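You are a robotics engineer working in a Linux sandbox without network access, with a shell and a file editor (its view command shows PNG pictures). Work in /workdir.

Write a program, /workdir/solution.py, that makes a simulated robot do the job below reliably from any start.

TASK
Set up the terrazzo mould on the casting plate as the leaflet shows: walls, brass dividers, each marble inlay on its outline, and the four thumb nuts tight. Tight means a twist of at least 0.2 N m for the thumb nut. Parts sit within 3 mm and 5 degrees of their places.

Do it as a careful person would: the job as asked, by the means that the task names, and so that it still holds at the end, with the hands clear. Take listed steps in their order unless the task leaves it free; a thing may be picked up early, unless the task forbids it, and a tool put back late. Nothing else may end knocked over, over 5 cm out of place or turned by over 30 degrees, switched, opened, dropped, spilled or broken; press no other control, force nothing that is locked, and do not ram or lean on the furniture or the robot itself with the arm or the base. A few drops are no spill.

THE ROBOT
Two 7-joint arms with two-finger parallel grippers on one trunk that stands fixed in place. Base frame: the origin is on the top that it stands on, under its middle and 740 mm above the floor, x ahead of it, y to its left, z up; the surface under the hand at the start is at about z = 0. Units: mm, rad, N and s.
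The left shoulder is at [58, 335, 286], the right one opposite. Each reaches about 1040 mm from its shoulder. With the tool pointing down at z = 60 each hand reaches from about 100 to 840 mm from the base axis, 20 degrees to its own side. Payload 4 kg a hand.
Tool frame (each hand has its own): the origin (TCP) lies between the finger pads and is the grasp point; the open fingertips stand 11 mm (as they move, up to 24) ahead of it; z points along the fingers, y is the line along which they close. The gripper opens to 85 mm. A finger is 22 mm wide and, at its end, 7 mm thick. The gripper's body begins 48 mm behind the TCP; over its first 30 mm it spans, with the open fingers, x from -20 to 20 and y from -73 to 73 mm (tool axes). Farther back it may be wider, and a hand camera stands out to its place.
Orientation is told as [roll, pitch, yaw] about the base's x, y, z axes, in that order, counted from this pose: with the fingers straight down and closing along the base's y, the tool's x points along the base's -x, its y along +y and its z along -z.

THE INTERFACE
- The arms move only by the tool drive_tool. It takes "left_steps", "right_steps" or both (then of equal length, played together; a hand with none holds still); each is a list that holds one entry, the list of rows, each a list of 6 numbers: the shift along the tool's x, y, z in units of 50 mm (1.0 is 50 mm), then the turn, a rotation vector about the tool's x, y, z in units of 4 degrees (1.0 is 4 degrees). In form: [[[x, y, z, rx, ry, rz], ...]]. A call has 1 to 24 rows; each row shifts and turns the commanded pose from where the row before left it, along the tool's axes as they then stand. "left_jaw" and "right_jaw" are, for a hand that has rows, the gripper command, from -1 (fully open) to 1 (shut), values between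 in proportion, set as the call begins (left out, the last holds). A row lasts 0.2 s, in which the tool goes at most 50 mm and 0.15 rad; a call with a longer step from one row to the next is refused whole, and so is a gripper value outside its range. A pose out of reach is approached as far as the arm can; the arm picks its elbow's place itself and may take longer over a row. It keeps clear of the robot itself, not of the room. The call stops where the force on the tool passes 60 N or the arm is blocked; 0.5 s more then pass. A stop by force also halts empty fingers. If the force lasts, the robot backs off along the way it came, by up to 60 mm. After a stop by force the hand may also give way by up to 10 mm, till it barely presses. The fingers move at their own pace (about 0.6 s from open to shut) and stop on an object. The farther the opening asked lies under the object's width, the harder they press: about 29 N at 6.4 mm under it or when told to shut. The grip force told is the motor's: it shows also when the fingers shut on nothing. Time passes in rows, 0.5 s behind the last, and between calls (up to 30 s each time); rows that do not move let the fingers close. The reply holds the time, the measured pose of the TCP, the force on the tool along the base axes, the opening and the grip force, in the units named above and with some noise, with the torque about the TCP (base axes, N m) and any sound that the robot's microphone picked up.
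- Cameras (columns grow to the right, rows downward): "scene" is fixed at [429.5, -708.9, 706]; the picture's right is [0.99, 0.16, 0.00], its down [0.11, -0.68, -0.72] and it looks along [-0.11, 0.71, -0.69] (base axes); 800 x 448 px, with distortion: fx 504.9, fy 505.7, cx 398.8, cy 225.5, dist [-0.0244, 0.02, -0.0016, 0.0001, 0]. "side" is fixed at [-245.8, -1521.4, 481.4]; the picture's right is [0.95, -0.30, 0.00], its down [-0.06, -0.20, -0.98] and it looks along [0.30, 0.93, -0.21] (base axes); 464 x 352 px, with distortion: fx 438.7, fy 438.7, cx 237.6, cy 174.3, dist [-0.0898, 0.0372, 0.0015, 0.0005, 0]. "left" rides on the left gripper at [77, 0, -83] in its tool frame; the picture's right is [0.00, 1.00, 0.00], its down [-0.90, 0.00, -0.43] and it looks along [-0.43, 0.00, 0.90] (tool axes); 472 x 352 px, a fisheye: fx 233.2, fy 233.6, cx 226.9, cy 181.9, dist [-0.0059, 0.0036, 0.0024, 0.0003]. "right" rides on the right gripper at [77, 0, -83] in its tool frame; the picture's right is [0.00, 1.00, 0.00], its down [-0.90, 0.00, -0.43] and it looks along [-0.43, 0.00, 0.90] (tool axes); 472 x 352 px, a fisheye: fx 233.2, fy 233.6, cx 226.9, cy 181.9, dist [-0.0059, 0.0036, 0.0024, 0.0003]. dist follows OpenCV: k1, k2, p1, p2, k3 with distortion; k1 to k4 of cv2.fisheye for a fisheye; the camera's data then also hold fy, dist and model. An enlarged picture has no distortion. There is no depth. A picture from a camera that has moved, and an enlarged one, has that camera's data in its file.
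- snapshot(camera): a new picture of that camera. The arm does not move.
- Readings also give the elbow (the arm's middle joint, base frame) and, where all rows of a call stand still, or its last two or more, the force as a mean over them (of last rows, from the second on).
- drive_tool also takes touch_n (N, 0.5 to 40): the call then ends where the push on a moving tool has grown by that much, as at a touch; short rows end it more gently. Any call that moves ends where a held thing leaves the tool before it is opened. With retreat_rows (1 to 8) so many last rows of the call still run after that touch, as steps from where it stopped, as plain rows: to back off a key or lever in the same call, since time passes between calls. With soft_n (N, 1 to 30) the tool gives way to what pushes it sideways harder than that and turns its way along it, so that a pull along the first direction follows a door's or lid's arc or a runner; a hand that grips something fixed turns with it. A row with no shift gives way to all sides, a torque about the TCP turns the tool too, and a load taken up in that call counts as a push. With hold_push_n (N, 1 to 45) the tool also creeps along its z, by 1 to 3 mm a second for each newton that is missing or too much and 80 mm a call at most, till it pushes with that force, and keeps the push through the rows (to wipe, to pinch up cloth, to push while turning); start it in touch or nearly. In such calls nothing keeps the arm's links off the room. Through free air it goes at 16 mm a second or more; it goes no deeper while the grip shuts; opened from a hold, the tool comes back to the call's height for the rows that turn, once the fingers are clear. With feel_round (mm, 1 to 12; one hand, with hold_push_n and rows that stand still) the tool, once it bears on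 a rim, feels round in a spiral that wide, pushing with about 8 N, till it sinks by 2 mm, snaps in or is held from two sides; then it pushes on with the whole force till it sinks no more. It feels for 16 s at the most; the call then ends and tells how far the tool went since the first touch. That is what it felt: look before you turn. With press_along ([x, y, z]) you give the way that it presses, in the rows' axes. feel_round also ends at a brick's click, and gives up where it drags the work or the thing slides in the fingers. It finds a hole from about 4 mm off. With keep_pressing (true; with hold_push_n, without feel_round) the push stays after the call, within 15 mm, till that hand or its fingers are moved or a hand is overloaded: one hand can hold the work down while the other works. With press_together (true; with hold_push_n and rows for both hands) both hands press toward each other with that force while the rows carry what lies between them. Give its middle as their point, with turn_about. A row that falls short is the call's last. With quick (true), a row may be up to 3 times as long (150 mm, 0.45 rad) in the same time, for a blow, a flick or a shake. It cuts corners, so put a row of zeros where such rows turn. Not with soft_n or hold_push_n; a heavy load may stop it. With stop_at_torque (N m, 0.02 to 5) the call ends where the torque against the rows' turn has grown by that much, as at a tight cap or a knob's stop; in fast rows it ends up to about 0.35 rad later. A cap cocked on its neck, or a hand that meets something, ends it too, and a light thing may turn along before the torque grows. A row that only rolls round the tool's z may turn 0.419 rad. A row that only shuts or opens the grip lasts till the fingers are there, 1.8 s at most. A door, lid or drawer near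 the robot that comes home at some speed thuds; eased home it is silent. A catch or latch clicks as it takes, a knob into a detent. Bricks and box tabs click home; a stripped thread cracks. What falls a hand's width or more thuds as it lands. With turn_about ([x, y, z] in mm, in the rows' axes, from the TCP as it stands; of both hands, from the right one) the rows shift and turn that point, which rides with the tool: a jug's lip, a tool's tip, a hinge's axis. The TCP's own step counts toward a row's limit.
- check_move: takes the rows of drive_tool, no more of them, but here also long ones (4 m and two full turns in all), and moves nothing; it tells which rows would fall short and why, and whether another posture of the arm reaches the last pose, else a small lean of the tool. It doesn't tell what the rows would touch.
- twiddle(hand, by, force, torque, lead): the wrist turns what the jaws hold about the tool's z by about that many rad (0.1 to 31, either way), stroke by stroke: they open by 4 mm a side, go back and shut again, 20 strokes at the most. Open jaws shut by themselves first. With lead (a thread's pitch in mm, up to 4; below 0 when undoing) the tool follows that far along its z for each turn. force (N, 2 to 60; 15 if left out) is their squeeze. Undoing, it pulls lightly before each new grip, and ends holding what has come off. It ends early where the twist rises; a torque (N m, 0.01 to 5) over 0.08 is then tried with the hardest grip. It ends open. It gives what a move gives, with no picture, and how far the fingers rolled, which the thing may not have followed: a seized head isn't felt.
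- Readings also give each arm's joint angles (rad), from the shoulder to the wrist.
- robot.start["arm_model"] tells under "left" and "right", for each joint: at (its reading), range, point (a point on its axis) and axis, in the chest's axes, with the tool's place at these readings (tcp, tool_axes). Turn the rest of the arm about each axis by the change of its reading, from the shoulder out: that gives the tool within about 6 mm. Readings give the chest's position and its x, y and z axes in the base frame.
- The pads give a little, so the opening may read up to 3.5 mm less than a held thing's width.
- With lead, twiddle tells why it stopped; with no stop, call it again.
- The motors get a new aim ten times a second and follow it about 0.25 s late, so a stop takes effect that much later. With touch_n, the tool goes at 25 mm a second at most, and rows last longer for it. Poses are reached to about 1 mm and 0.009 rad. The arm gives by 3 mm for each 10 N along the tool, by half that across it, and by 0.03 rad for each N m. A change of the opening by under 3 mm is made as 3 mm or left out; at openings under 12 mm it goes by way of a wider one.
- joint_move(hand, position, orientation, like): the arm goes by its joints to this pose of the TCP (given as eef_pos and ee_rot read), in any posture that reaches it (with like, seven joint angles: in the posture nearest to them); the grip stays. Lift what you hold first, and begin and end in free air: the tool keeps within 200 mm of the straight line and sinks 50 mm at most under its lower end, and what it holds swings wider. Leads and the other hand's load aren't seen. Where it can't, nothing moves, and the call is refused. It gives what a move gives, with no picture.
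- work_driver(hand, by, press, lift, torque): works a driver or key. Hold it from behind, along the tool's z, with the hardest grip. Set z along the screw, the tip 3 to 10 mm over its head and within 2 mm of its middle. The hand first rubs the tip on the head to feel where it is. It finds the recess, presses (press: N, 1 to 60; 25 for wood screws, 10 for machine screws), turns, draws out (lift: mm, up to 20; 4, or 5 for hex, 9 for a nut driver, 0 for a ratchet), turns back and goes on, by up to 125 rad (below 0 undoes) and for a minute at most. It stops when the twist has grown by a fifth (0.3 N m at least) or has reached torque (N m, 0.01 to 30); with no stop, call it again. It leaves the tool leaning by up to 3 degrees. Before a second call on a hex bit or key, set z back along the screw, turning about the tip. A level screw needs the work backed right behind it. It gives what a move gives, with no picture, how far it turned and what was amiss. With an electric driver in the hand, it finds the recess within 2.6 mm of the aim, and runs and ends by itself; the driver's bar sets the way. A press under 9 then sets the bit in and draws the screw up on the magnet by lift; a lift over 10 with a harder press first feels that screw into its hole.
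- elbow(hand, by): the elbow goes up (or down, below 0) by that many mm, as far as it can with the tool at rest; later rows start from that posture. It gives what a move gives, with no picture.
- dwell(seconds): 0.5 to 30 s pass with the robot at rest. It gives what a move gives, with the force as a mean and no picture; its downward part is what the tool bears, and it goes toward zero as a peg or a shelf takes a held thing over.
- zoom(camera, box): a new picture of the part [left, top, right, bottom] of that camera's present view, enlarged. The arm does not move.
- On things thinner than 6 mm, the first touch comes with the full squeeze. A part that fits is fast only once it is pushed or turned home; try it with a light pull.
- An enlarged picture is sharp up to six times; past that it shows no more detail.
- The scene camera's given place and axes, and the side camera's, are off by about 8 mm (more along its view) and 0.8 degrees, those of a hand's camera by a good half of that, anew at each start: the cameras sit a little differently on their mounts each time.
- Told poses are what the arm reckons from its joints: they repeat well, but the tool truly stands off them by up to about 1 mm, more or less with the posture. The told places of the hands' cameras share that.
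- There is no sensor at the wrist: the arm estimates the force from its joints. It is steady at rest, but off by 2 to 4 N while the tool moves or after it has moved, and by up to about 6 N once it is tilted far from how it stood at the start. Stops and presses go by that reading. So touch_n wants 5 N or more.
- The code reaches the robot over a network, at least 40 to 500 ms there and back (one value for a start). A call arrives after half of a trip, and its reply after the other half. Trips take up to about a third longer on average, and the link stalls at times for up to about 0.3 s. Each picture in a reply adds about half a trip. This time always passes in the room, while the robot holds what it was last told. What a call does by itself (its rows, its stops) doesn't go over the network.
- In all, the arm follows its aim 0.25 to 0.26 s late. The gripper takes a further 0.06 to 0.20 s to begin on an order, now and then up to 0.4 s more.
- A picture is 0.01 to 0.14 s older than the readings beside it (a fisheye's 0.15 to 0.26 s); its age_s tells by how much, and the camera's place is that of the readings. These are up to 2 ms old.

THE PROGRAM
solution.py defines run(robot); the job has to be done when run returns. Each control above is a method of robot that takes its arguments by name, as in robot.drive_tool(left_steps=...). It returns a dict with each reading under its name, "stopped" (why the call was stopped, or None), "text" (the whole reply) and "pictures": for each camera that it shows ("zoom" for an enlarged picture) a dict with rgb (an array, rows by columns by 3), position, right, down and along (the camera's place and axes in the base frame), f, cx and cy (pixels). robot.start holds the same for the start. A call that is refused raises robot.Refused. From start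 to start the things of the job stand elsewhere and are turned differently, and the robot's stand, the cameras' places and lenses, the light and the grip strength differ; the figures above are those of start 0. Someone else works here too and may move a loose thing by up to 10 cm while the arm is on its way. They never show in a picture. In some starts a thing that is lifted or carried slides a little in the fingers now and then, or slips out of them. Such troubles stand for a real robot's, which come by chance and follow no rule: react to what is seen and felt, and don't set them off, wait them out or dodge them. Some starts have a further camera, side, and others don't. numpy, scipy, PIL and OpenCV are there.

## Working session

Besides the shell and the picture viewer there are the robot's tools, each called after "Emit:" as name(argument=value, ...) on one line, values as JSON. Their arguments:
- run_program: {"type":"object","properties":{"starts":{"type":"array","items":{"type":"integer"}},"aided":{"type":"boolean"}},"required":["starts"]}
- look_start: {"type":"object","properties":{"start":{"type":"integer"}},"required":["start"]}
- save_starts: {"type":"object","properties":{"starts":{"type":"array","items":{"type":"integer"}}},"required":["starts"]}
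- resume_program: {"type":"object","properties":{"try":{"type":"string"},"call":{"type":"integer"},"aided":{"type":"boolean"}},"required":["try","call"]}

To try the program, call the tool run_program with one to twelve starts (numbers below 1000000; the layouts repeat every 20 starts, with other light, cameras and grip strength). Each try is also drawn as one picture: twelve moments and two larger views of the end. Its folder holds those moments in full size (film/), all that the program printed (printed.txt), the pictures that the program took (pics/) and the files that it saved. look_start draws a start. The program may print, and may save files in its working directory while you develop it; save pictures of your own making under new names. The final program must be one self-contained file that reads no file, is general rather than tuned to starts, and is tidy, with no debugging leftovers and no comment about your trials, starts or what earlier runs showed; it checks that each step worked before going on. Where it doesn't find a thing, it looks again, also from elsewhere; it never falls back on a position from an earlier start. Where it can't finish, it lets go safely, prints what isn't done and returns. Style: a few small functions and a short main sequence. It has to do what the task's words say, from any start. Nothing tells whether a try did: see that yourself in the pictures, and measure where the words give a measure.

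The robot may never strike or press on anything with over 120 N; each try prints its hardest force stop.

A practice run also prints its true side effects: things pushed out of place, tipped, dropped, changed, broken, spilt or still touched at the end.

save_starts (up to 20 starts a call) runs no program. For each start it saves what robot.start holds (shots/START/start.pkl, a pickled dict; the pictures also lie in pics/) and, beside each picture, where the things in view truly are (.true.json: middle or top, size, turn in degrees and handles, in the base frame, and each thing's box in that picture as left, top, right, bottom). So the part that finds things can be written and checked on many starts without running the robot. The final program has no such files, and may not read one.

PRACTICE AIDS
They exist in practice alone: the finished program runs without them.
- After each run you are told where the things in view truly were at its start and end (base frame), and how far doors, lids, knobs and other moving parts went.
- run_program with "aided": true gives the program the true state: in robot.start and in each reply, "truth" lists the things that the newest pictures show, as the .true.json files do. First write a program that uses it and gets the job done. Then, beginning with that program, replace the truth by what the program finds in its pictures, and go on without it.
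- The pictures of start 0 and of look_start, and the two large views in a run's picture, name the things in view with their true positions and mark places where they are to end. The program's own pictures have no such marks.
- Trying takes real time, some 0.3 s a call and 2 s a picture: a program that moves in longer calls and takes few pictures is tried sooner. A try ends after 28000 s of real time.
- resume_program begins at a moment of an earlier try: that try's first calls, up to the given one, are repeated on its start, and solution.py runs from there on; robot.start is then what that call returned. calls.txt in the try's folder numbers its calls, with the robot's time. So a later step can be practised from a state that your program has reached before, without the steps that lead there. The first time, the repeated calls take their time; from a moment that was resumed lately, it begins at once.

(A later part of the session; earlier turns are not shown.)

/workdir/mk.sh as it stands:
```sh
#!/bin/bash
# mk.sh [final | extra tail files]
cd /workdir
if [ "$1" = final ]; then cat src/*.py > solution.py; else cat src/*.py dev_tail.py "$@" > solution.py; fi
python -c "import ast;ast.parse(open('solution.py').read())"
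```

```bash
cd /workdir && cat src/7*.py; cat dev_tail.py topple_tail.py
```

```text
# ---------------------------------------------------------------- keeping track of the bench

class Bench:
    """The arms, and what is known of the things round them."""

    def __init__(self, robot):
        readings = dict(robot.start)
        self.arms = left, right = [Arm(robot, name, readings) for name in ("left", "right")]
        left.mate, right.mate = right, left
        self.plate = None
        self.furniture, self.loose, self.placed = [], [], []
        self.doubted = []        # things seen from afar that a close look didn't bear out
        self.setbacks = []       # plans that didn't work for the part now in turn

    def solids(self, but=None):
        things = [thing for thing in self.furniture + self.loose + self.placed if thing is not but]
        return [TABLE, *TRUNK, *(arm.column for arm in self.arms), *solids_of(things)]

    def missing(self, kind):
        return kind.count - sum(thing.kind.part is kind for thing in self.loose + self.placed)

    def vacant(self, places):
        return [(kind, place) for kind, place in places
                if not any(thing.kind is kind and norm(between(self.plate @ place, thing.pose)[:3]) < 5 for thing in self.placed)]

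    def on_plate(self, thing):
        return clearance(apply(thing.pose, thing.kind.skin) * [1, 1, 0], Thing(PLATE, self.plate).solids) < 0.5

    def park(self, arm):
        if norm(between(arm.pose, arm.rest)[:3]) > 15:
            arm.travel(arm.rest, self.solids(), lowest=150 if self.furniture else HIGH)

    def visit(self, arm, pose):
        self.park(arm.mate)
        arm.travel(pose, self.solids(), lowest=0 if self.furniture else HIGH)

    def enter(self, views, kind, stands):
        """Notes missing parts of the kind that the views show; each stand is a lie of it and a height."""
        found = [thing for lie, floor in stands for thing in find(views, lie, floor, self.solids())]
        for thing in found:
            thing.score -= 0.1 * sum(old.kind is thing.kind and norm(between(old.pose, thing.pose)[:3]) < 8 for old in self.doubted)
        for thing in sorted(found, key=lambda thing: -thing.score):
            if thing.score > SURE and self.missing(kind) > 0 and room_round(thing, self.solids()) > -0.5:
                self.loose.append(thing)

    def take_stock(self, views, any_way=False):
        """Notes the missing parts that stand, or with any_way also lie, on the bench or the rack."""
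        for kind in (kind for kind in PARTS if self.missing(kind) > 0):
            stands = [(lie, 0) for lie in [kind] + lies_of(kind) * any_way]
            if kind in DIVIDERS:
                stands += [(kind, RACK.height)] + [(lie, RACK_TOP) for lie in lies_of(kind) * any_way]
            self.enter(views, kind, stands)

    def doubt(self, thing):
        self.loose.remove(thing)
        self.doubted.append(thing)

    def review(self, views):
        """Corrects the loose things that these views show, and forgets those that are gone."""
        for thing in list(self.loose):
            solids = self.solids(but=thing)
            if np.any([view.sees(apply(thing.pose, thing.kind.top), solids) for view in views], 0).mean() > 0.55:
                seen = examine(views, thing.kind, thing.pose, [8, 8, 0, 0, 0, 8 / thing.kind.half[0]], solids, 0.65)
                if seen.score < SURE * 0.8:
                    self.doubt(thing)
                else:
                    thing.pose = seen.pose

    def mould(self):
        """The plate with its walls and dividers, as one thing to look for."""
        parts = [Thing(thing.kind, inverse(self.plate) @ thing.pose) for thing in self.placed]
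        edges = [moved_edges(part.pose, part.kind.edges) for part in parts if not part.kind.small]
        return Kind("mould", "white", PLATE.outline, 0, 2, 1, np.vstack([PLATE.edges, *edges]), core=solids_of(parts))

    def sight_place(self, views, target, solids):
        """The pose of a place on the plate as these views have it."""
        seen = fit(views, self.mould(), self.plate, [3, 3, 0, 0, 0, 0.012], solids)
        if seen.score < 0.3:
            raise Trouble("the plate isn't seen")
        return seen.pose @ inverse(self.plate) @ target


def station(arm, x, y, spin):
    return frame(x, arm.side * y, HIGH, arm.side * spin) @ DOWN


def survey(bench, spin):
    views = []
    for arm in bench.arms:
        for x, y in ((380, 480), (340, 240), (400, 0)):
            bench.visit(arm, station(arm, x, y, spin))
            views += arm.wide_views()
    return views


def learn_camera(bench, arm, plate):
    """Calibrates the hand's camera on the plate's outlines; gives the plate's pose."""
    bearing, views = arm.polar(plate @ DOWN)[1], []
    marks = apply(plate, grid([-110, 110], [-50, 50], [0]))
    for spin, height, ahead in ((2.3, 200, -60), (1.5, 120, -20), (0.8, 200, 20), (-0.8, 200, 20), (-1.5, 120, -20), (-2.3, 200, -60)):
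        pose = frame(*plate[:2, 3], height, bearing + spin) @ frame(ahead) @ DOWN
        pose = arm.unpolar(np.minimum(arm.polar(pose), [620, *[np.inf] * 5]))
        bench.park(arm.mate)
        arm.travel(pose, bench.solids(), lowest=0 if views else HIGH)
        arm.move(pose)
        views.append(arm.view_of(marks))
    return calibrate(arm.camera, views, plate)


def look_round(bench):
    """Looks the bench over, learns the cameras on the plate and notes where things stand."""
    views = []
    for spin in (PI / 2, 0.4, -0.8):
        with contextlib.suppress(Trouble):
            views += survey(bench, spin)
            guess = find_plate(views)
            poses = [learn_camera(bench, arm, guess) for arm in bench.arms[::-1]]
            bench.plate = poses[0] @ motion(between(*poses) / 2)
            bench.furniture = [Thing(PLATE, bench.plate)]
            bench.furniture += find_furniture(views, bench.plate, bench.solids())
            return bench.take_stock(views)
    raise Trouble("the casting plate isn't found")


def lookout(bench, point, height, reach, spins):
    """The handiest arm and pose from which to look down on the point, if there is any."""
    stops = [(arm, frame(*point[:2], height, spin) @ frame(-reach - back) @ DOWN, back)
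             for back in (0, 80, 160) for arm in bench.arms for spin in spins]
    stops = [(back + norm(between(arm.pose, pose) * [1, 1, 1, 0, 0, 30]) / 3, arm, pose) for arm, pose, back in stops
             if arm.strain(pose) < 2 and clearance(apply(pose, hand_points(85)), bench.solids()) > 20]
    return [stop[1:] for stop in heapq.nsmallest(1, stops, key=lambda stop: stop[0])]


def look_from(bench, arm, pose):
    with contextlib.suppress(Trouble):
        bench.visit(arm, pose)
    arm.open_to(85)
    return arm.wide_views()


def search_near(bench, point):
    for height, reach in ((125, 50), (220, 70), (150, -30)):
        for stop in lookout(bench, point, height, reach, np.arange(12) * PI / 6):
            yield bench.take_stock(look_from(bench, *stop), any_way=True)


def search_bench(bench, spin):
    for arm, (x, y) in itertools.product(bench.arms, ((330, 110), (560, 330), (330, 560), (480, 60))):
        if arm.strain(station(arm, x, y, spin)) < np.inf:
            yield bench.take_stock(look_from(bench, arm, station(arm, x, y, spin)), any_way=True)


def search_plate(bench, kind):
    """Only views from several sides tell a part on the plate from the mould and the outlines."""
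    stops = [stop for x, side in itertools.product((-70, 70), (1, -1))
             for stop in lookout(bench, apply(bench.plate, [x, 0, 0]), 150, 40, [heading(bench.plate) + side * PI / 2])]
    views = [view for stop in sorted(stops, key=lambda stop: stop[0].name) for view in look_from(bench, *stop)]
    yield bench.enter(views, kind, [(lie, PLATE_TOP) for lie in [kind] + lies_of(kind)])


def look_for(bench, kind, lost=None):
    """Looks from one place after another, first where it was lost, till a missing part of the kind is found."""
    searches = [search_bench(bench, 0.3), search_plate(bench, kind), search_bench(bench, -1.2), search_bench(bench, 2.2)]
    if lost:
        searches.insert(0, search_near(bench, lost.pose[:3, 3]))
    wanted = bench.missing(kind)
    if not any(bench.missing(kind) < wanted for _ in itertools.chain(*searches)):
        bench.doubted.clear()
        raise Trouble(f"a {kind.name} isn't found")


# ======== dev only
import sys as _sys, time as _time, pickle as _pickle, traceback as _tb
np.set_printoptions(precision=2, suppress=True, linewidth=200)
_S = {'n': 0, 'pic': 0, 'bench': None, 'views': []}
def _pp(T): return np.r_[T[:3, 3], np.degrees(Rotation.from_matrix(T[:3, :3]).as_euler('xyz'))].round(1).tolist()
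def _tw(a, b): t = between(a, b); return np.r_[t[:3], np.degrees(t[3:])].round(1).tolist()
def _log(*a): print(*a, file=_S['log'], flush=True)
class _Robot:
    def __init__(s, r): s.r = r; s.start = r.start; s.Refused = r.Refused
    def __getattr__(s, name):
        def f(**k):
            r = getattr(s.r, name)(**k); _S['n'] += 1
            hand = k.get('hand') or k.get('camera') or [x.split('_')[0] for x in k if x.endswith('_steps')][0]
            o = {a: (round(b, 2) if isinstance(b, float) else b) for a, b in k.items() if not a.endswith('_steps') and a not in ('hand', 'camera')}
            if name == 'check_move':
                if 'fall short' in r['text']: _log('     #%d check' % _S['n'], r['text'][:300])
            elif name == 'zoom': _S['pic'] += 1; _S['truth'] = r.get('truth')
            else:
                rows = k.get(hand + '_steps', [[]])[0]
                _log('     #%d %s %s%d' % (_S['n'], hand[0], '' if name == 'drive_tool' else name, len(rows)), o or '', 't%.0f' % r['time'], r[hand + '_eef_pos'], 'F', r[hand + '_contact_force'], 'g', r[hand + '_finger_gap'], ('T', r[hand + '_torque'], r['text'].split('time')[0][:300]) if name == 'twiddle' else '',
                     ('STOP ' + str(r['stopped']).replace('the force on the tool changed by as much as was asked', 'touch').split('; the commanded pose')[0][8:]) if r['stopped'] else '', {a: b for a, b in r.items() if not a.startswith(('left_', 'right_', 'chest')) and 'joints allow' not in a and 'stopped in' not in a and a not in ('text', 'stopped', 'time', 'pictures', 'truth')} or '')
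            return r
        return f
def _wrap(name, before=None, after=None, owner=None):
    f = getattr(owner, name) if owner else globals()[name]
    def g(*a, **k):
        if before: before(*a, **k)
        r = f(*a, **k)
        if after: after(r, *a, **k)
        return r
    setattr(owner, name, g) if owner else globals().__setitem__(name, g)
def _show(p):
    g = p.grip; tip = apply(g, [0, 0, tip_reach(width_of(p.thing.kind))])
    return '%s c%.1f off%.0f d%.0f p%.0f r%.0f o%.0f %s' % (p.arm.name, p.cost, tip[0], p.thing.kind.height - tip[2], np.degrees(np.arcsin(g[2, 0])), np.degrees(np.arcsin(g[2, 1])), p.opening, 'RELAY' if p.target is None else '')
def _saw(v, arm, box):
    v.number = _S['n']
    with open('views.pkl', 'ab') as f:
        _pickle.dump(dict(n=_S['n'], jpg=cv2.imencode('.png', v.raw)[1], f=v.focal, c=v.centre, truth=_S.get('truth'), hand=arm.name, tcp=arm.pose, gap=arm.gap), f)
_vi = View.__init__
def _vinit(s, picture, *a): _vi(s, picture, *a); s.raw = picture['rgb']
View.__init__ = _vinit
def _true(t):
    tr = _S.get('truth') or []
    tr = tr.get('things', []) if isinstance(tr, dict) else tr
    c = apply(t.pose, [0, 0, t.kind.half[2]]); near = [x for x in tr if 'centre' in x and x['name'].split()[0] in t.kind.name]
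    if not near: return ''
    x = min(near, key=lambda x: norm(c - x['centre'])); d = (x['centre'] - c) @ t.pose[:3, :3]
    return 'TRUE %s yaw %.0f tilt %s' % (d.round(1).tolist(), wrap(x.get('yaw', 0) - np.degrees(heading(t.pose)), 360 / (t.kind.symmetry or 360)), x.get('tilt'))
def _name(k): return k.name + ('/%d' % [norm((l.rest - k.rest).ravel()) < 1e-6 for l in lies_of(k.part)].index(True) if k.righted else '')
_K = {_name(k): k for k in PARTS + [PLATE, RACK, JAR, LEAFLET, BACK] + [l for p in PARTS for l in lies_of(p)]}
def _fitted(t, views, kind, guess, slack, solids=()):
    if _S['bench'].furniture and len(views) <= 3 and not _S.get('quiet'):
        _log('    fit', [v.number for v in views], _name(kind), '%.2f' % t.score, _pp(t.pose), 'd', _tw(guess, t.pose), _true(t))
        with open('fits.pkl', 'ab') as f: _pickle.dump(dict(views=[v.number for v in views], kind=_name(kind), guess=guess, slack=slack, pose=t.pose, score=t.score, solids=[(s.pose, s.half, s.corner) for s in solids]), f)
def _state(b): return dict(n=_S['n'], plate=b.plate, cams={a.name: (a.camera.mount, a.camera.balance) for a in b.arms}, **{k: [(_name(t.kind), t.pose) for t in getattr(b, k)] for k in ('furniture', 'loose', 'placed')})
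def _dump(b):
    with open('states.pkl', 'ab') as f: _pickle.dump(_state(b), f)
def _restore(b, st):
    K = _K; b.plate = st['plate']; _S['n'] = st['n']
    for a in b.arms: a.camera.mount, a.camera.balance = st['cams'][a.name]
    for k in ('furniture', 'loose', 'placed'): setattr(b, k, [Thing(K[n], p) for n, p in st[k]])
_wrap('__init__', after=lambda r, b, robot: _S.update(bench=b), owner=Bench)
_wrap('view', after=_saw, owner=Arm)
_wrap('fit', after=_fitted)
def _stock0(b, views, *a): _S.update(quiet=True, before=list(b.loose))
def _stock1(r, b, views, kind, *a): _S.update(quiet=False); _log('  found', kind.name, [v.number for v in views], [(_name(t.kind), round(float(t.score), 2), _pp(t.pose)[:3] + _pp(t.pose)[5:], _true(t)) for t in b.loose if t not in _S['before']])
_wrap('enter', _stock0, _stock1, owner=Bench)
_wrap('find_furniture', lambda *a: _S.update(quiet=True), lambda r, *a: (_S.update(quiet=False), _log('  furniture', [(t.kind.name, round(float(t.score), 2), _pp(t.pose)[:2]) for t in r])))
def _held1(t, arm, views, solids):
    _S.update(quiet=False); _log('    held', views[0].number, t.kind.name, '%.2f' % t.score, _pp(t.pose), 'd', _tw(arm.held.pose, t.pose), _true(t))
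    with open('fits.pkl', 'ab') as f: _pickle.dump(dict(views=[views[0].number], kind=t.kind.name, guess=arm.held.pose, slack=[0.05, 1, 1], pose=t.pose, score=t.score, solids=[(s.pose, s.half, s.corner) for s in solids]), f)
_wrap('held_as_seen', lambda *a: _S.update(quiet=True), _held1)
def _looking(b, kind, near=None):
    _log(' LOOK_FOR', kind.name, near and _pp(near.pose)[:3]); _dump(b); _S['looks'] = _S.get('looks', 0) + 1
    if _S.get('failed'): raise KeyboardInterrupt
def _lookfail(f):
    def g(*a):
        try: return f(*a)
        except Trouble: _S['failed'] = True; raise
    return g
look_for = _lookfail(look_for)
_wrap('look_for', _looking)
_ti = Trouble.__init__
def _tinit(s, what, lost=None): _ti(s, what, lost); _log('  !!', what[:150], 'call', _S['n'])
Trouble.__init__ = _tinit
_wrap('choose', after=lambda r, *a: _log('  plan', _name(r[0].thing.kind), _show(r[0]), _pp(r[0].pose)))
_wrap('put', lambda b, kind, place, *a: (_dump(b), _log('PUT', kind.name, _pp(place)[:2], 'call', _S['n'], 'real %.0f' % (_time.time() - _S['t0']))))
for _n in ('pick', 'set_in', 'set_down', 'approach', 'tighten', 'inspect', 'free_hands', 'hand_over', 'check_inlays', 'withdraw'): _wrap(_n, lambda *a, _n=_n, **k: _log('  ' + _n))
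_wrap('settle', after=lambda r, arm, goal: _log('    settled', _tw(arm.pose, goal)), owner=Arm)
_run = run
def run(robot):
    _S['log'] = open('log.txt', 'w'); _S['t0'] = _time.time()
    try: globals().get('_main', _run)(_Robot(robot))
    except (Trouble, KeyboardInterrupt) as t: _log('GAVE UP', t)
    except Exception: _log(_tb.format_exc()); print(_tb.format_exc()[-120:])
    _dump(_S['bench']); _log('END real %.0f cpu %.0f calls %d pics %d' % (_time.time() - _S['t0'], _time.process_time(), _S['n'], _S['pic']))
_rng = np.random.default_rng()
def _topple(b, kind, pitch, roll, over=None, drop=0):
    target = b.plate @ [p for st in STEPS for k, p in st if k is kind][0]
    for _ in range(3):
        b.setbacks = []
        plan = approach(b, kind, target); arm = plan.arm; pick(b, plan)
        if plan.grip[2, 2] < -.999 and not plan.thing.kind.righted: break
        set_down(b, stand_up(b, arm), target)
    else: raise Trouble('no topple')
    tilt = turn(0, np.radians(roll)) @ turn(1, np.radians(pitch)); grip = inverse(arm.load.pose); others = [s for s in b.solids() if s is not TABLE]
    tool = grip @ tilt; part = tool @ arm.load.pose
    low = min(apply(part, kind.skin)[:, 2].min(), apply(tool, hand_points(width_of(kind) + 22))[:, 2].min())
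    spots = [frame(x, y, 6 + drop - low, yaw) for x, y, yaw in grid(np.arange(160, 600, 40), np.arange(-440, 441, 40), np.arange(12) * PI / 6)]
    if over is not None: spots = [b.plate @ frame(*over, 36 - low, yaw) for yaw in np.arange(12) * PI / 6]
    spots = sorted([s for s in spots if arm.strain(s @ tool) < 1.2], key=lambda s: norm((s - arm.pose)[:2, 3]) + 100 * _rng.random())
    spot = next(s for room in (60, 40, 25, -99) for s in spots if clearance(apply(s @ part, kind.skin) * [1, 1, .3], others) > room and clearance(apply(s @ tool, hand_points(60)), others) > min(room, 15) + 104 * (room < 0) and arm.route(raised(s @ tool, 30), b.solids()))
    arm.travel(raised(spot @ tool, 30), b.solids()); arm.move(spot @ tool)
    lost, arm.load = arm.held, None; _log('TOPPLE', kind.name, pitch, roll, over, _pp(lost.pose))
    arm.open_to(width_of(kind) + 22); arm.move(raised(arm.pose, 30) @ frame(z=-30))
    return lost, target
def _rescue(b, kind, lost, target):
    trouble = Trouble('toppled', lost); b.setbacks = []
    for _ in range(7):
        try:
            if trouble:
                free_hands(b, target)
                if trouble.lost: look_for(b, kind, trouble.lost)
            trouble = None; _dump(b)
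            if not any(t.kind.part is kind and (t.kind.righted or b.on_plate(t)) for t in b.loose): _log('RESCUED', kind.name, 'call', _S['n']); return
            plan = approach(b, kind, target); pick(b, plan); set_down(b, stand_up(b, plan.arm), target)
            if not b.loose[-1].kind.righted:
                t = b.loose[-1]; look_from(b, *lookout(b, t.pose[:3, 3], 125, 50, np.arange(12) * PI / 6)[0]); arm = min(b.arms, key=lambda a: a.pose[2, 3])
                b.review([arm.view_of(surroundings(t.kind, t.pose, 22))])
                if t not in b.loose: raise Trouble('fell again', t)
        except Trouble as t:
            trouble = t
            if _S.pop('failed', None): break
    _log('NOT RESCUED', kind.name, 'call', _S['n']); free_hands(b, target)
def _trials(b, tests):
    for kind, *how in tests:
        try: _rescue(b, kind, *_topple(b, kind, *how))
        except (Trouble, StopIteration) as t: _log('TRIAL FAILED', kind.name, repr(t)); _S.pop('failed', None); free_hands(b, b.plate)
def _main(robot):
    b = Bench(robot); look_round(b); _dump(b); s = _rng.choice([1, -1])
    tests = [(SHORT_DIVIDER, 0, 35 * s), (END_WALL, 0, 35 * s), (BLUE, 60, 0), (BLACK, 60, 0), (NUT, 60, 0), (NUT, 85, 0), (LONG_DIVIDER, 0, -35 * s), (SIDE_WALL, 0, 55 * s)]
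    _trials(b, [tests[i] for i in _rng.permutation(8)[:5]])
    withdraw(b)
```

```bash
cd /workdir && cat src/8*.py; cat rep.sh ctx.sh
```

```text
# ---------------------------------------------------------------- taking a part

TOUCH = 7.0                      # N; the least push that the arm tells from its own noise
FAINT = 0.32                     # the least score of a part that is partly hidden by the fingers or the mould


def surroundings(kind, pose, margin):
    return apply(pose, grid(*np.outer(kind.half + (margin, margin, 0), (-1, 1))) + (0, 0, kind.half[2]))


def tried_enough(plan, setbacks):
    """Whether this very grasp has failed, or three others with the wrist in the same place."""
    steps = [between(old.grasp @ frame(z=-WRIST), plan.grasp @ frame(z=-WRIST)) for old in setbacks if old.arm is plan.arm]
    return sum(3 if norm(step[3:]) < 0.1 and norm(step[:3]) < 3 else norm(step[:3]) < 30 for step in steps) >= 3


def choose(bench, things, target):
    """The best plan for any of the things that an arm has a clear way to, and that way."""
    plans = [plans_for(bench.arms, thing, target, bench.solids(but=thing)) for thing in things]
    for plan in heapq.merge(*plans, key=lambda plan: plan.cost):
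        if not tried_enough(plan, bench.setbacks):
            bench.park(plan.arm.mate)
            route = plan.arm.route(plan.hover, bench.solids())
            if route and plan.arm.reaches(route + [plan.grasp]):
                return plan, route
            bench.setbacks.append(plan)
    bench.setbacks.clear()
    raise Trouble(f"no way to take a {things[0].kind.name}")


@contextlib.contextmanager
def trying(bench, plan):
    """Notes the plan as a setback if it fails while its thing stays put."""
    try:
        yield
    except Trouble as trouble:
        if not trouble.lost:
            bench.setbacks.append(plan)
        raise


def approach(bench, kind, target):
    """Brings a hand over a loose part of the kind, has a close look at it and gives the plan to take it."""
    if not any(thing.kind.part is kind for thing in bench.loose):
        look_for(bench, kind)
    things = [thing for thing in bench.loose if thing.kind.part is kind]
    things, looked = [thing for thing in things if thing.kind.righted or bench.on_plate(thing)] or things, None
    for _ in range(3):
        plan, route = choose(bench, things, target)
        arm, thing = plan.arm, plan.thing
        if looked is arm and norm(between(arm.pose, plan.hover) / [20, 20, 20, 0.3, 0.3, 0.6]) < 1:
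            break
        with trying(bench, plan):
            arm.open_to(max(plan.opening, 50))
            arm.follow(route)
            arm.move(plan.hover)
        bench.review([arm.view_of(surroundings(thing.kind, thing.pose, 22))])
        if thing not in bench.loose:
            raise Trouble(f"the {kind.name} isn't where it was", thing)
        things, looked = [thing], arm
    return plan


def last_look(bench, plan, slack, least):
    """Corrects the plan by what the hand sees from close by."""
    kind = plan.thing.kind
    seen = fit([plan.arm.view_of(surroundings(kind, plan.pose, 8))], kind.gripped, plan.pose, slack, bench.solids(but=plan.thing))
    if seen.score < least:
        bench.doubt(plan.thing)
        raise Trouble(f"the {kind.name} isn't where it was", plan.thing)
    plan.pose = plan.thing.pose = seen.pose


def reach_for(plan):
    """Lowers the open fingers round the thing; round a thin one, till they touch what it lies on."""
    arm, kind = plan.arm, plan.thing.kind
    arm.line(plan.grasp, step=3, touch_n=1.6 * TOUCH)
    if norm(between(arm.pose, plan.grasp)[:3]) > 3:
        raise Trouble(f"the fingers don't get round the {kind.name}")
    if kind.height < 6:
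        arm.line(raised(plan.grasp, -5), step=0.5, touch_n=0.75 * TOUCH)
    else:
        arm.settle(plan.grasp)


def close_on(bench, plan):
    arm, kind = plan.arm, plan.thing.kind
    arm.open_to(0)
    try:
        if not max(1, width_of(kind) - 5) < arm.gap < width_of(kind) + 2:
            raise Trouble(f"the fingers missed the {kind.name}")
        centred = arm.pose @ inverse(plan.grip)
        plan.pose = centred @ motion(between(centred, plan.pose) * [1, 0, 1, 0, 1, 0])
        last_look(bench, plan, [1.5, 1.5, 0, 0, 0, 0.015], FAINT)
    except Trouble:
        arm.open_to(plan.opening)
        raise
    bench.loose.remove(plan.thing)
    arm.load = Thing(kind, inverse(arm.pose) @ plan.pose)


def pick(bench, plan):
    arm, kind = plan.arm, plan.thing.kind
    tips = apply(plan.grip, [0, 0, tip_reach(plan.opening)])[2]
    back = frame(*plan.way * (38 - tips) / plan.way[2])
    with trying(bench, plan):
        arm.open_to(plan.opening)
        arm.move(back @ plan.grasp)
        last_look(bench, plan, [2.5, 2.5, 0, 0, 0, 0.01 + 0.7 / kind.half[0]], SURE if kind.small else FAINT)
        arm.settle(back @ plan.grasp)
        reach_for(plan)
        close_on(bench, plan)
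        arm.move(back @ arm.pose, step=8)


# ---------------------------------------------------------------- setting a part down

def let_go(arm, gap):
    arm.load = None
    arm.open_to(max(gap, arm.gap))
    start = arm.pose
    arm.drive([raised(start, height) for height in (3, 6, 10, 15, 20, 30, 45, 55, 55)])


def hand_over(bench, giver):
    """Passes a long part that lay flat to the other hand, which takes it by its faces."""
    taker, load = giver.mate, righted(giver.load)
    options = [(giver.route(give, bench.solids(), 150), take) for give, take in meetings(giver, load)[:6]]
    route, take = next((option for option in options if option[0] and giver.reaches(option[0])), (None, None))
    giver.follow(route)
    giver.settle(route[-1])
    taker.open_to(width_of(load.kind) + 24)
    taker.travel(take @ frame(z=-70), bench.solids(), 150)
    giver.open_to(0)
    taker.move(take, step=8)
    taker.settle(take)
    taker.open_to(0)
    taker.load, giver.load = Thing(load.kind, inverse(taker.pose) @ giver.pose @ load.pose), None
    giver.open_to(giver.gap + 20)
    giver.move(giver.pose @ frame(z=-70), step=15)
    bench.park(giver)


def stand_up(bench, arm):
    """Readies a fallen load to be set down upright, if its grip allows; gives the arm that then holds it."""
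    kind = arm.load.kind
    if kind.righted and not kind.small:
        hand_over(bench, arm)
        return arm.mate
    if kind.righted and rights(kind, inverse(arm.load.pose) @ frame(z=-0.8)):
        arm.load = righted(arm.load)
    return arm


def set_down(bench, arm, target):
    """Stands the load on a free spot, from which it can be taken to the target."""
    kind, spot = arm.load.kind, free_spot(arm, target, bench.solids())
    end = arm.holding(spot)
    arm.travel(raised(end, 40), bench.solids())
    arm.move(raised(end, 20))
    arm.line(raised(end, -8), step=2, touch_n=TOUCH)
    bench.loose.append(Thing(kind, spot))
    let_go(arm, release_gap(kind) + 10)


# ---------------------------------------------------------------- setting a part in the mould

def held_as_seen(arm, views, solids):
    """The load as the views have it. It may have slid down or swung between the pads."""
    kind, pose = arm.load.kind, arm.held.pose
    pivot = frame(*(inverse(arm.load.pose) @ frame(z=tip_reach(arm.gap) - 6))[:3, 3] * [1, 0, 1])
    model, swing, best = kind.gripped.moved(inverse(pivot)), 0.13 * (abs(pivot[0, 3]) > 10), None
    ways = [(0, [0], [0.05, 1, 0.5, 0, 0, 0.012]), (0.1, [0, -5, -10, 5], [0.05, 1, 3, 0, swing, 0.012])]
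    for margin, rises, slack in ways if kind.small else ways + [(0.2, [0, -5], [3, 1.5, 3, 0, 0.13, 0.015])]:
        seen = max((fit(views, model, raised(pose @ pivot, rise), slack, solids) for rise in rises), key=lambda thing: thing.score)
        if best is None or seen.score > best.score + margin:
            best = Thing(kind, seen.pose @ inverse(pivot), seen.score)
    return best


def sight(bench, arm, target):
    """Notes how the load lies in the hand; gives the pose of its target as the same picture has it."""
    kind = arm.load.kind
    views = [arm.view_of(np.vstack([apply(arm.held.pose, kind.top * [1.25, 1, 1]), apply(target, grid([-45, 45], [-45, 45], [0]))]))]
    thing = held_as_seen(arm, views, bench.solids())
    if thing.score < FAINT:
        raise Trouble(f"the {kind.name} isn't seen in the hand")
    arm.load.pose = inverse(arm.pose) @ thing.pose
    return bench.sight_place(views, target, thing.solids)


def entry_height(kind):
    """How far over its place a thing first meets the mould."""
    return {SIDE_WALL: STUD, NUT: STUD - SIDE_WALL.height}.get(kind, SIDE_WALL.height)


def height_over(arm, target):
    """How far the higher end of the load is over its place."""
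    return apply(inverse(target) @ arm.held.pose, np.outer((-1, 1), [arm.load.kind.half[0], 0, 0]))[:, 2].max()


def set_in(bench, arm, target):
    """Aims the load by sight and lowers it till it rests in its place, or a nut on its thread."""
    kind, entry = arm.load.kind, entry_height(arm.load.kind)
    home = entry - 3 if kind is NUT else 2
    arm.travel(arm.holding(raised(target, entry + 21)), bench.solids())
    for nudge in ((0, 0), (0, 0), (1.2, 0), (-1.2, 0), (0, 1), (0, -1)):
        arm.move(arm.holding(raised(target, entry + 21)), step=10)
        seen = sight(bench, arm, target)
        arm.move(arm.holding(raised(seen, entry + 4)))
        seen = sight(bench, arm, target) @ frame(*nudge)
        arm.settle(arm.holding(raised(seen, entry + 4)))
        blocked = arm.line(arm.holding(raised(seen, entry - 9)), step=1.5, touch_n=TOUCH)
        if not blocked and kind is not NUT:
            arm.settle(arm.holding(raised(seen, entry - 9)))
            arm.line(arm.holding(raised(seen, -5)), step=2, touch_n=TOUCH)
        if height_over(arm, seen) > home:
            sight(bench, arm, target)
        if height_over(arm, seen) <= home:
            return
        arm.move(raised(arm.pose, entry + 8 - height_over(arm, seen)), step=4)
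    raise Trouble(f"the {kind.name} doesn't go in")


def tighten(arm):
    """Runs the nut down its stud till it takes twice the twist that counts as tight."""
    nut, arm.load = arm.held, None
    for _ in range(6):
        stopped = arm.call("twiddle", hand=arm.name, by=31, force=15, torque=0.4, lead=1.25)["stopped"]
        if "torque" in (stopped or ""):
            return
    raise Trouble("the thumb nut doesn't get tight", nut)


def inspect(bench, arm, kind, target, tolerance):
    """Enters the part as placed if it is seen in its place, else as loose."""
    views = [arm.view_of(surroundings(kind, target, 35))]
    place = bench.sight_place(views, target, Thing(kind, target).solids)
    seen = fit(views, kind.gripped, place, [5, 5, 0, 0, 0, 0.01 + 2 / kind.half[0]], bench.solids())
    if seen.score < FAINT:
        raise Trouble(f"the {kind.name} isn't seen in its place", Thing(kind, target))
    error = between(place, seen.pose)
    if norm(error[:2]) > tolerance or abs(error[5]) > np.radians(1.7 * tolerance):
        bench.loose.append(Thing(kind, target @ motion(error)))
        raise Trouble(f"the {kind.name} is off its place")
    bench.placed.append(Thing(kind, target))


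# ---------------------------------------------------------------- the job

def free_hands(bench, target):
    """Raises the hands off the bench and sets down what they hold."""
    for arm in bench.arms:
        if arm.pose[2, 3] < 110:
            arm.line(raised(arm.pose, 115 - arm.pose[2, 3]), step=6)
        if arm.load:
            bench.park(arm.mate)
            set_down(bench, arm, target)


def bring(bench, kind, target):
    """Takes a part of the kind to the target, or to a spot from which that is easier."""
    plan = approach(bench, kind, target)
    pick(bench, plan)
    if plan.target is None:
        return set_down(bench, stand_up(bench, plan.arm), target)
    with trying(bench, plan):
        set_in(bench, plan.arm, plan.target)
    if kind is NUT:
        tighten(plan.arm)
    let_go(plan.arm, release_gap(kind))
    inspect(bench, plan.arm, kind, plan.target, 2.0 if kind in INLAYS else 2.8)


def put(bench, kind, place):
    """Fills the place, and deals with whatever goes wrong on the way."""
    target, trouble, bench.setbacks = bench.plate @ place, None, []
    for _ in range(16):
        try:
            if trouble:
                free_hands(bench, target)
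                if trouble.lost:
                    look_for(bench, kind, trouble.lost)
            trouble = None
            bring(bench, kind, target)
            if not bench.vacant([(kind, place)]):
                return
        except Trouble as caught:
            trouble = caught
    raise trouble or Trouble(f"the {kind.name} can't be brought to its place")


def check_inlays(bench):
    """Looks down on the mould and strikes off the inlays that have left their outlines."""
    stops = [(arm, bench.plate @ frame(0, 0, 115, side * PI / 2) @ frame(-65) @ DOWN) for arm in bench.arms for side in (1, -1)]
    arm, pose = min(stops, key=lambda stop: stop[0].strain(stop[1]) + norm(between(stop[0].pose, stop[1])[:3]) / 500)
    with contextlib.suppress(Trouble):
        bench.visit(arm, pose)
        arm.open_to(85)
        for thing in [thing for thing in bench.placed if thing.kind in INLAYS]:
            bench.placed.remove(thing)
            with contextlib.suppress(Trouble):
                inspect(bench, arm, thing.kind, thing.pose, 2.5)


def build(bench, places):
    """Fills the places in their order; once there are inlays, it checks that these have stayed."""
    for _ in range(4):
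        for kind, place in bench.vacant(places):
            put(bench, kind, place)
        if any(kind in INLAYS for kind, _ in places):
            check_inlays(bench)
        if not bench.vacant(places):
            return
    raise Trouble("the inlays don't stay on their outlines")


def withdraw(bench):
    with contextlib.suppress(Trouble):
        free_hands(bench, bench.plate)
    for arm in bench.arms:
        with contextlib.suppress(Trouble):
            bench.park(arm)


def run(robot):
    bench, places = Bench(robot), []
    try:
        look_round(bench)
        for step in STEPS:
            places += step
            build(bench, places)
    except Trouble as trouble:
        left = [kind.name for kind, _ in bench.vacant(sum(STEPS, []))]
        print(f"Not done, as {trouble}. Still to be set: {', '.join(left)}.")
    withdraw(bench)
#!/bin/bash
# troubles per try
for d in runs/$1_start*; do echo "== ${d#runs/} $(grep -c ^PUT $d/log.txt) puts, $(grep -c set_down $d/log.txt) setdowns; $(tail -1 $d/log.txt)"; grep -E '^  !!|LOOK_FOR|GAVE|TRUTH|Error' $d/log.txt | cut -c1-150 | sed 's/^ *//' | tr '\n' ';' | cut -c1-${2:-700}; echo; done
#!/bin/bash
# ctx.sh TAG pattern before after [nth]
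f=runs/${1/_/_start}/log.txt; n=$(grep -n -E "$2" $f | sed -n "${5:-1}p" | cut -d: -f1); sed -n "$((n-$3)),$((n+$4))p" $f | sed -E "s/\{'stopped.*//; s/the held thing left the tool/LEFT/; s/-0\.0/0/g; s/\.0([], ])/\1/g; s/, / /g; s/^ +/ /" | cut -c1-${W:-170}
```

```bash
cd /workdir && ./mk.sh topple_tail.py && wc -l solution.py
```

```text
1723 solution.py
```

Emit:
run_program(starts=[0,3,5,8,11,16], aided=true)

```text
start 0: the program ran to its end; ended at 499 s after 285 calls; force stops 0; side effects: none; picture: runs/014_start0/film.png
truly, at the start (base frame, mm): side wall middle [379.0, 230.0, 14.0], turned -179.0 degrees; end wall middle [374.0, 435.0, 14.0], turned 167.0 degrees; side wall middle [389.0, 295.0, 14.0], turned -179.0 degrees; end wall middle [188.0, 465.0, 14.0], turned 68.0 degrees; long divider middle [369.0, -230.0, 18.0], turned 0.0 degrees; short divider middle [385.0, -270.0, 18.0], turned 0.0 degrees; short divider middle [385.0, -310.0, 18.0], turned 0.0 degrees; short divider middle [385.0, -350.0, 18.0], turned 0.0 degrees; round inlay middle [91.0, 84.0, 12.0], turned -120.0 degrees; round inlay middle [196.0, 297.0, 12.0], turned -168.0 degrees; square inlay middle [220.0, -1.0, 12.0], turned -170.0 degrees; square inlay middle [476.0, -180.0, 12.0], turned 85.0 degrees; round inlay middle [246.0, -281.0, 12.0], turned 109.0 degrees; round inlay middle [534.0, 166.0, 12.0], turned 52.0 degrees; hexagon inlay middle [145.0, -132.0, 12.0], turned 134.0 degrees; hexagon inlay middle [161.0, 132.0, 12.0], turned -43.0 degrees
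truly, at the end (base frame, mm): side wall middle [379.0, 230.0, 14.0], turned -179.0 degrees; end wall middle [351.0, 422.0, 14.0], turned 150.0 degrees; side wall middle [389.0, 295.0, 14.0], turned -179.0 degrees; end wall middle [188.0, 465.0, 14.0], turned 68.0 degrees; long divider middle [369.0, -230.0, 18.0], turned 0.0 degrees; short divider middle [385.0, -270.0, 18.0], turned 0.0 degrees; short divider middle [385.0, -310.0, 18.0], turned 0.0 degrees; short divider middle [385.0, -350.0, 18.0], turned 0.0 degrees; round inlay middle [91.0, 84.0, 12.0], turned -120.0 degrees; round inlay middle [196.0, 297.0, 12.0], turned -168.0 degrees; square inlay middle [220.0, -1.0, 12.0], turned -170.0 degrees; square inlay middle [476.0, -180.0, 12.0], turned 85.0 degrees; round inlay middle [246.0, -281.0, 12.0], turned 109.0 degrees; round inlay middle [521.0, 360.0, 12.0], turned 72.0 degrees; hexagon inlay middle [199.0, -81.0, 12.0], turned 0.0 degrees; hexagon inlay middle [161.0, 132.0, 12.0], turned -43.0 degrees

start 3: the program ran to its end; ended at 619 s after 343 calls; force stops 0; side effects: none; picture: runs/014_start3/film.png
truly, at the start (base frame, mm): side wall middle [344.0, 142.0, 14.0], turned 180.0 degrees; end wall middle [335.0, 245.0, 14.0], turned 180.0 degrees; side wall middle [387.0, 194.0, 14.0], turned -176.0 degrees; end wall middle [283.0, 361.0, 14.0], turned 82.0 degrees; long divider middle [371.0, -286.0, 12.0], turned 9.0 degrees; short divider middle [385.0, -370.0, 18.0], turned 0.0 degrees; short divider middle [385.0, -410.0, 18.0], turned 0.0 degrees; short divider middle [385.0, -450.0, 18.0], turned 0.0 degrees; round inlay middle [167.0, -34.0, 12.0], turned 47.0 degrees; round inlay middle [102.0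, -90.0, 12.0], turned 48.0 degrees; square inlay middle [255.0, -375.0, 12.0], turned 177.0 degrees; square inlay middle [177.0, 44.0, 12.0], turned -74.0 degrees; round inlay middle [213.0, -172.0, 12.0], turned 53.0 degrees; round inlay middle [155.0, 136.0, 12.0], turned 131.0 degrees; hexagon inlay middle [256.0, 69.0, 12.0], turned 117.0 degrees; hexagon inlay middle [510.0, -171.0, 12.0], turned 88.0 degrees
truly, at the end (base frame, mm): side wall middle [344.0, 142.0, 14.0], turned 180.0 degrees; end wall middle [181.0, 291.0, 14.0], turned 60.0 degrees; side wall middle [387.0, 194.0, 14.0], turned -176.0 degrees; end wall middle [283.0, 361.0, 14.0], turned 82.0 degrees; long divider middle [371.0, -286.0, 12.0], turned 9.0 degrees; short divider middle [385.0, -370.0, 18.0], turned 0.0 degrees; short divider middle [385.0, -410.0, 18.0], turned 0.0 degrees; short divider middle [490.0, -378.0, 2.0], turned 58.0 degrees; round inlay middle [167.0, -34.0, 12.0], turned 47.0 degrees; round inlay middle [102.0, -90.0, 12.0], turned 48.0 degrees; square inlay middle [255.0, -375.0, 12.0], turned 176.0 degrees; square inlay middle [177.0, 44.0, 12.0], turned -74.0 degrees; round inlay middle [200.0, -161.0, 12.0], turned 63.0 degrees; round inlay middle [155.0, 136.0, 12.0], turned 131.0 degrees; hexagon inlay middle [200.0, -240.0, 12.0], turned 120.0 degrees; hexagon inlay middle [510.0, -171.0, 12.0], turned 88.0 degrees

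start 5: the program ran to its end; ended at 911 s after 416 calls; force stops 1, the hardest at 60 N; side effects: none; picture: runs/014_start5/film.png
truly, at the start (base frame, mm): side wall middle [299.0, 186.0, 14.0], turned -167.0 degrees; end wall middle [364.0, 355.0, 14.0], turned 168.0 degrees; side wall middle [307.0, 300.0, 14.0], turned 178.0 degrees; end wall middle [259.0, 487.0, 14.0], turned -169.0 degrees; long divider middle [392.0, -230.0, 18.0], turned 0.0 degrees; short divider middle [385.0, -270.0, 18.0], turned 0.0 degrees; short divider middle [385.0, -310.0, 18.0], turned 0.0 degrees; short divider middle [385.0, -350.0, 18.0], turned 0.0 degrees; round inlay middle [256.0, 8.0, 12.0], turned -26.0 degrees; round inlay middle [523.0, 215.0, 12.0], turned -85.0 degrees; square inlay middle [110.0, 49.0, 12.0], turned 110.0 degrees; square inlay middle [84.0, -172.0, 12.0], turned 132.0 degrees; round inlay middle [271.0, 90.0, 12.0], turned -25.0 degrees; round inlay middle [179.0, -48.0, 12.0], turned 167.0 degrees; hexagon inlay middle [175.0, 99.0, 12.0], turned -163.0 degrees; hexagon inlay middle [201.0, -278.0, 12.0], turned 116.0 degrees
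truly, at the end (base frame, mm): side wall middle [160.0, 241.0, 14.0], turned -178.0 degrees; end wall middle [364.0, 355.0, 14.0], turned 168.0 degrees; side wall middle [307.0, 300.0, 14.0], turned 178.0 degrees; end wall middle [259.0, 487.0, 14.0], turned -169.0 degrees; long divider middle [554.0, 309.0, 2.0], turned -30.0 degrees; short divider middle [376.0, -272.0, 18.0], turned 0.0 degrees; short divider middle [386.0, -401.0, 2.0], turned -12.0 degrees; short divider middle [385.0, -350.0, 18.0], turned 0.0 degrees; round inlay middle [256.0, 8.0, 12.0], turned -26.0 degrees; round inlay middle [523.0, 215.0, 12.0], turned -85.0 degrees; square inlay middle [110.0, 49.0, 12.0], turned 110.0 degrees; square inlay middle [84.0, -172.0, 12.0], turned 132.0 degrees; round inlay middle [271.0, 90.0, 12.0], turned -25.0 degrees; round inlay middle [280.0, -240.0, 12.0], turned -101.0 degrees; hexagon inlay middle [200.0, -120.0, 12.0], turned -90.0 degrees; hexagon inlay middle [201.0, -278.0, 12.0], turned 116.0 degrees

start 8: the program ran to its end; ended at 860 s after 461 calls; force stops 0; side effects: none; picture: runs/014_start8/film.png
truly, at the start (base frame, mm): side wall middle [369.0, 135.0, 14.0], turned 179.0 degrees; end wall middle [519.0, 354.0, 14.0], turned -102.0 degrees; side wall middle [274.0, 231.0, 14.0], turned -1.0 degrees; end wall middle [415.0, 352.0, 14.0], turned 39.0 degrees; long divider middle [396.0, -250.0, 12.0], turned -7.0 degrees; short divider middle [385.0, -320.0, 18.0], turned 0.0 degrees; short divider middle [385.0, -360.0, 18.0], turned 0.0 degrees; short divider middle [385.0, -400.0, 18.0], turned 0.0 degrees; round inlay middle [190.0, -97.0, 12.0], turned -170.0 degrees; round inlay middle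 [356.0, 466.0, 12.0], turned 117.0 degrees; square inlay middle [106.0, -243.0, 12.0], turned -134.0 degrees; square inlay middle [291.0, -368.0, 12.0], turned -66.0 degrees; round inlay middle [191.0, -53.0, 12.0], turned -87.0 degrees; round inlay middle [148.0, 89.0, 12.0], turned -21.0 degrees; hexagon inlay middle [164.0, -212.0, 12.0], turned -94.0 degrees; hexagon inlay middle [209.0, 82.0, 12.0], turned 3.0 degrees
truly, at the end (base frame, mm):

start 11: the program ran to its end; ended at 601 s after 302 calls; force stops 0; side effects: none; picture: runs/014_start11/film.png
truly, at the start (base frame, mm): side wall middle [385.0, 25.0, 14.0], turned 180.0 degrees; end wall middle [160.0, 211.0, 14.0], turned 75.0 degrees; side wall middle [248.0, 93.0, 14.0], turned 0.0 degrees; end wall middle [303.0, 258.0, 14.0], turned 91.0 degrees; long divider middle [299.0, -374.0, 12.0], turned -2.0 degrees; short divider middle [385.0, -470.0, 18.0], turned 0.0 degrees; short divider middle [385.0, -510.0, 18.0], turned 0.0 degrees; short divider middle [385.0, -550.0, 18.0], turned 0.0 degrees; round inlay middle [161.0, -163.0, 12.0], turned -138.0 degrees; round inlay middle [31.0, -90.0, 12.0], turned 162.0 degrees; square inlay middle [279.0, -421.0, 12.0], turned 99.0 degrees; square inlay middle [187.0, -550.0, 12.0], turned 16.0 degrees; round inlay middle [266.0, -200.0, 12.0], turned -168.0 degrees; round inlay middle [513.0, -111.0, 12.0], turned -137.0 degrees; hexagon inlay middle [231.0, -249.0, 12.0], turned -179.0 degrees; hexagon inlay middle [229.0, -102.0, 12.0], turned -90.0 degrees
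truly, at the end (base frame, mm): side wall middle [385.0, 25.0, 14.0], turned 180.0 degrees; end wall middle [160.0, -82.0, 14.0], turned -150.0 degrees; side wall middle [362.0, 398.0, 14.0], turned -178.0 degrees; end wall middle [303.0, 258.0, 14.0], turned 91.0 degrees; long divider middle [189.0, -366.0, 2.0], turned 120.0 degrees; short divider middle [385.0, -470.0, 18.0], turned 0.0 degrees; short divider middle [385.0, -510.0, 18.0], turned 0.0 degrees; short divider middle [385.0, -550.0, 18.0], turned 0.0 degrees; round inlay middle [161.0, -163.0, 12.0], turned -138.0 degrees; round inlay middle [31.0, -90.0, 12.0], turned 162.0 degrees; square inlay middle [279.0, -421.0, 12.0], turned 99.0 degrees; square inlay middle [187.0, -550.0, 12.0], turned 16.0 degrees; round inlay middle [266.0, -200.0, 12.0], turned -168.0 degrees; round inlay middle [521.0, 120.0, 12.0], turned 120.0 degrees; hexagon inlay middle [231.0, -249.0, 12.0], turned -179.0 degrees; hexagon inlay middle [201.0, 121.0, 12.0], turned -90.0 degrees

start 16: the program ran to its end; ended at 663 s after 364 calls; force stops 0; side effects: none; picture: runs/014_start16/film.png
truly, at the start (base frame, mm): side wall middle [387.0, 255.0, 14.0], turned 176.0 degrees; end wall middle [475.0, 527.0, 14.0], turned -150.0 degrees; side wall middle [164.0, 300.0, 14.0], turned -87.0 degrees; end wall middle [288.0, 354.0, 14.0], turned 43.0 degrees; long divider middle [416.0, -169.0, 12.0], turned -1.0 degrees; short divider middle [385.0, -270.0, 18.0], turned 0.0 degrees; short divider middle [385.0, -310.0, 18.0], turned 0.0 degrees; short divider middle [385.0, -350.0, 18.0], turned 0.0 degrees; round inlay middle [286.0, -312.0, 12.0], turned 48.0 degrees; round inlay middle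 [259.0, -113.0, 12.0], turned 20.0 degrees; square inlay middle [116.0, -69.0, 12.0], turned -116.0 degrees; square inlay middle [466.0, -237.0, 12.0], turned -180.0 degrees; round inlay middle [230.0, 161.0, 12.0], turned 74.0 degrees; round inlay middle [83.0, -197.0, 12.0], turned -83.0 degrees; hexagon inlay middle [148.0, -136.0, 12.0], turned 167.0 degrees; hexagon inlay middle [505.0, -39.0, 12.0], turned -6.0 degrees
truly, at the end (base frame, mm): side wall middle [400.0, 239.0, 14.0], turned 180.0 degrees; end wall middle [475.0, 527.0, 14.0], turned -150.0 degrees; side wall middle [164.0, 300.0, 14.0], turned -87.0 degrees; end wall middle [288.0, 354.0, 14.0], turned 43.0 degrees; long divider middle [487.0, -376.0, 2.0], turned 58.0 degrees; short divider middle [385.0, -270.0, 18.0], turned 0.0 degrees; short divider middle [385.0, -310.0, 18.0], turned 0.0 degrees; short divider middle [329.0, -104.0, 17.0], turned 116.0 degrees; round inlay middle [286.0, -312.0, 12.0], turned 48.0 degrees; round inlay middle [259.0, -113.0, 12.0], turned 20.0 degrees; square inlay middle [116.0, -69.0, 12.0], turned -116.0 degrees; square inlay middle [466.0, -237.0, 12.0], turned -180.0 degrees; round inlay middle [230.0, 161.0, 12.0], turned 74.0 degrees; round inlay middle [83.0, -197.0, 12.0], turned -83.0 degrees; hexagon inlay middle [200.0, -81.0, 12.0], turned -29.0 degrees; hexagon inlay middle [505.0, -39.0, 12.0], turned -6.0 degrees
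```

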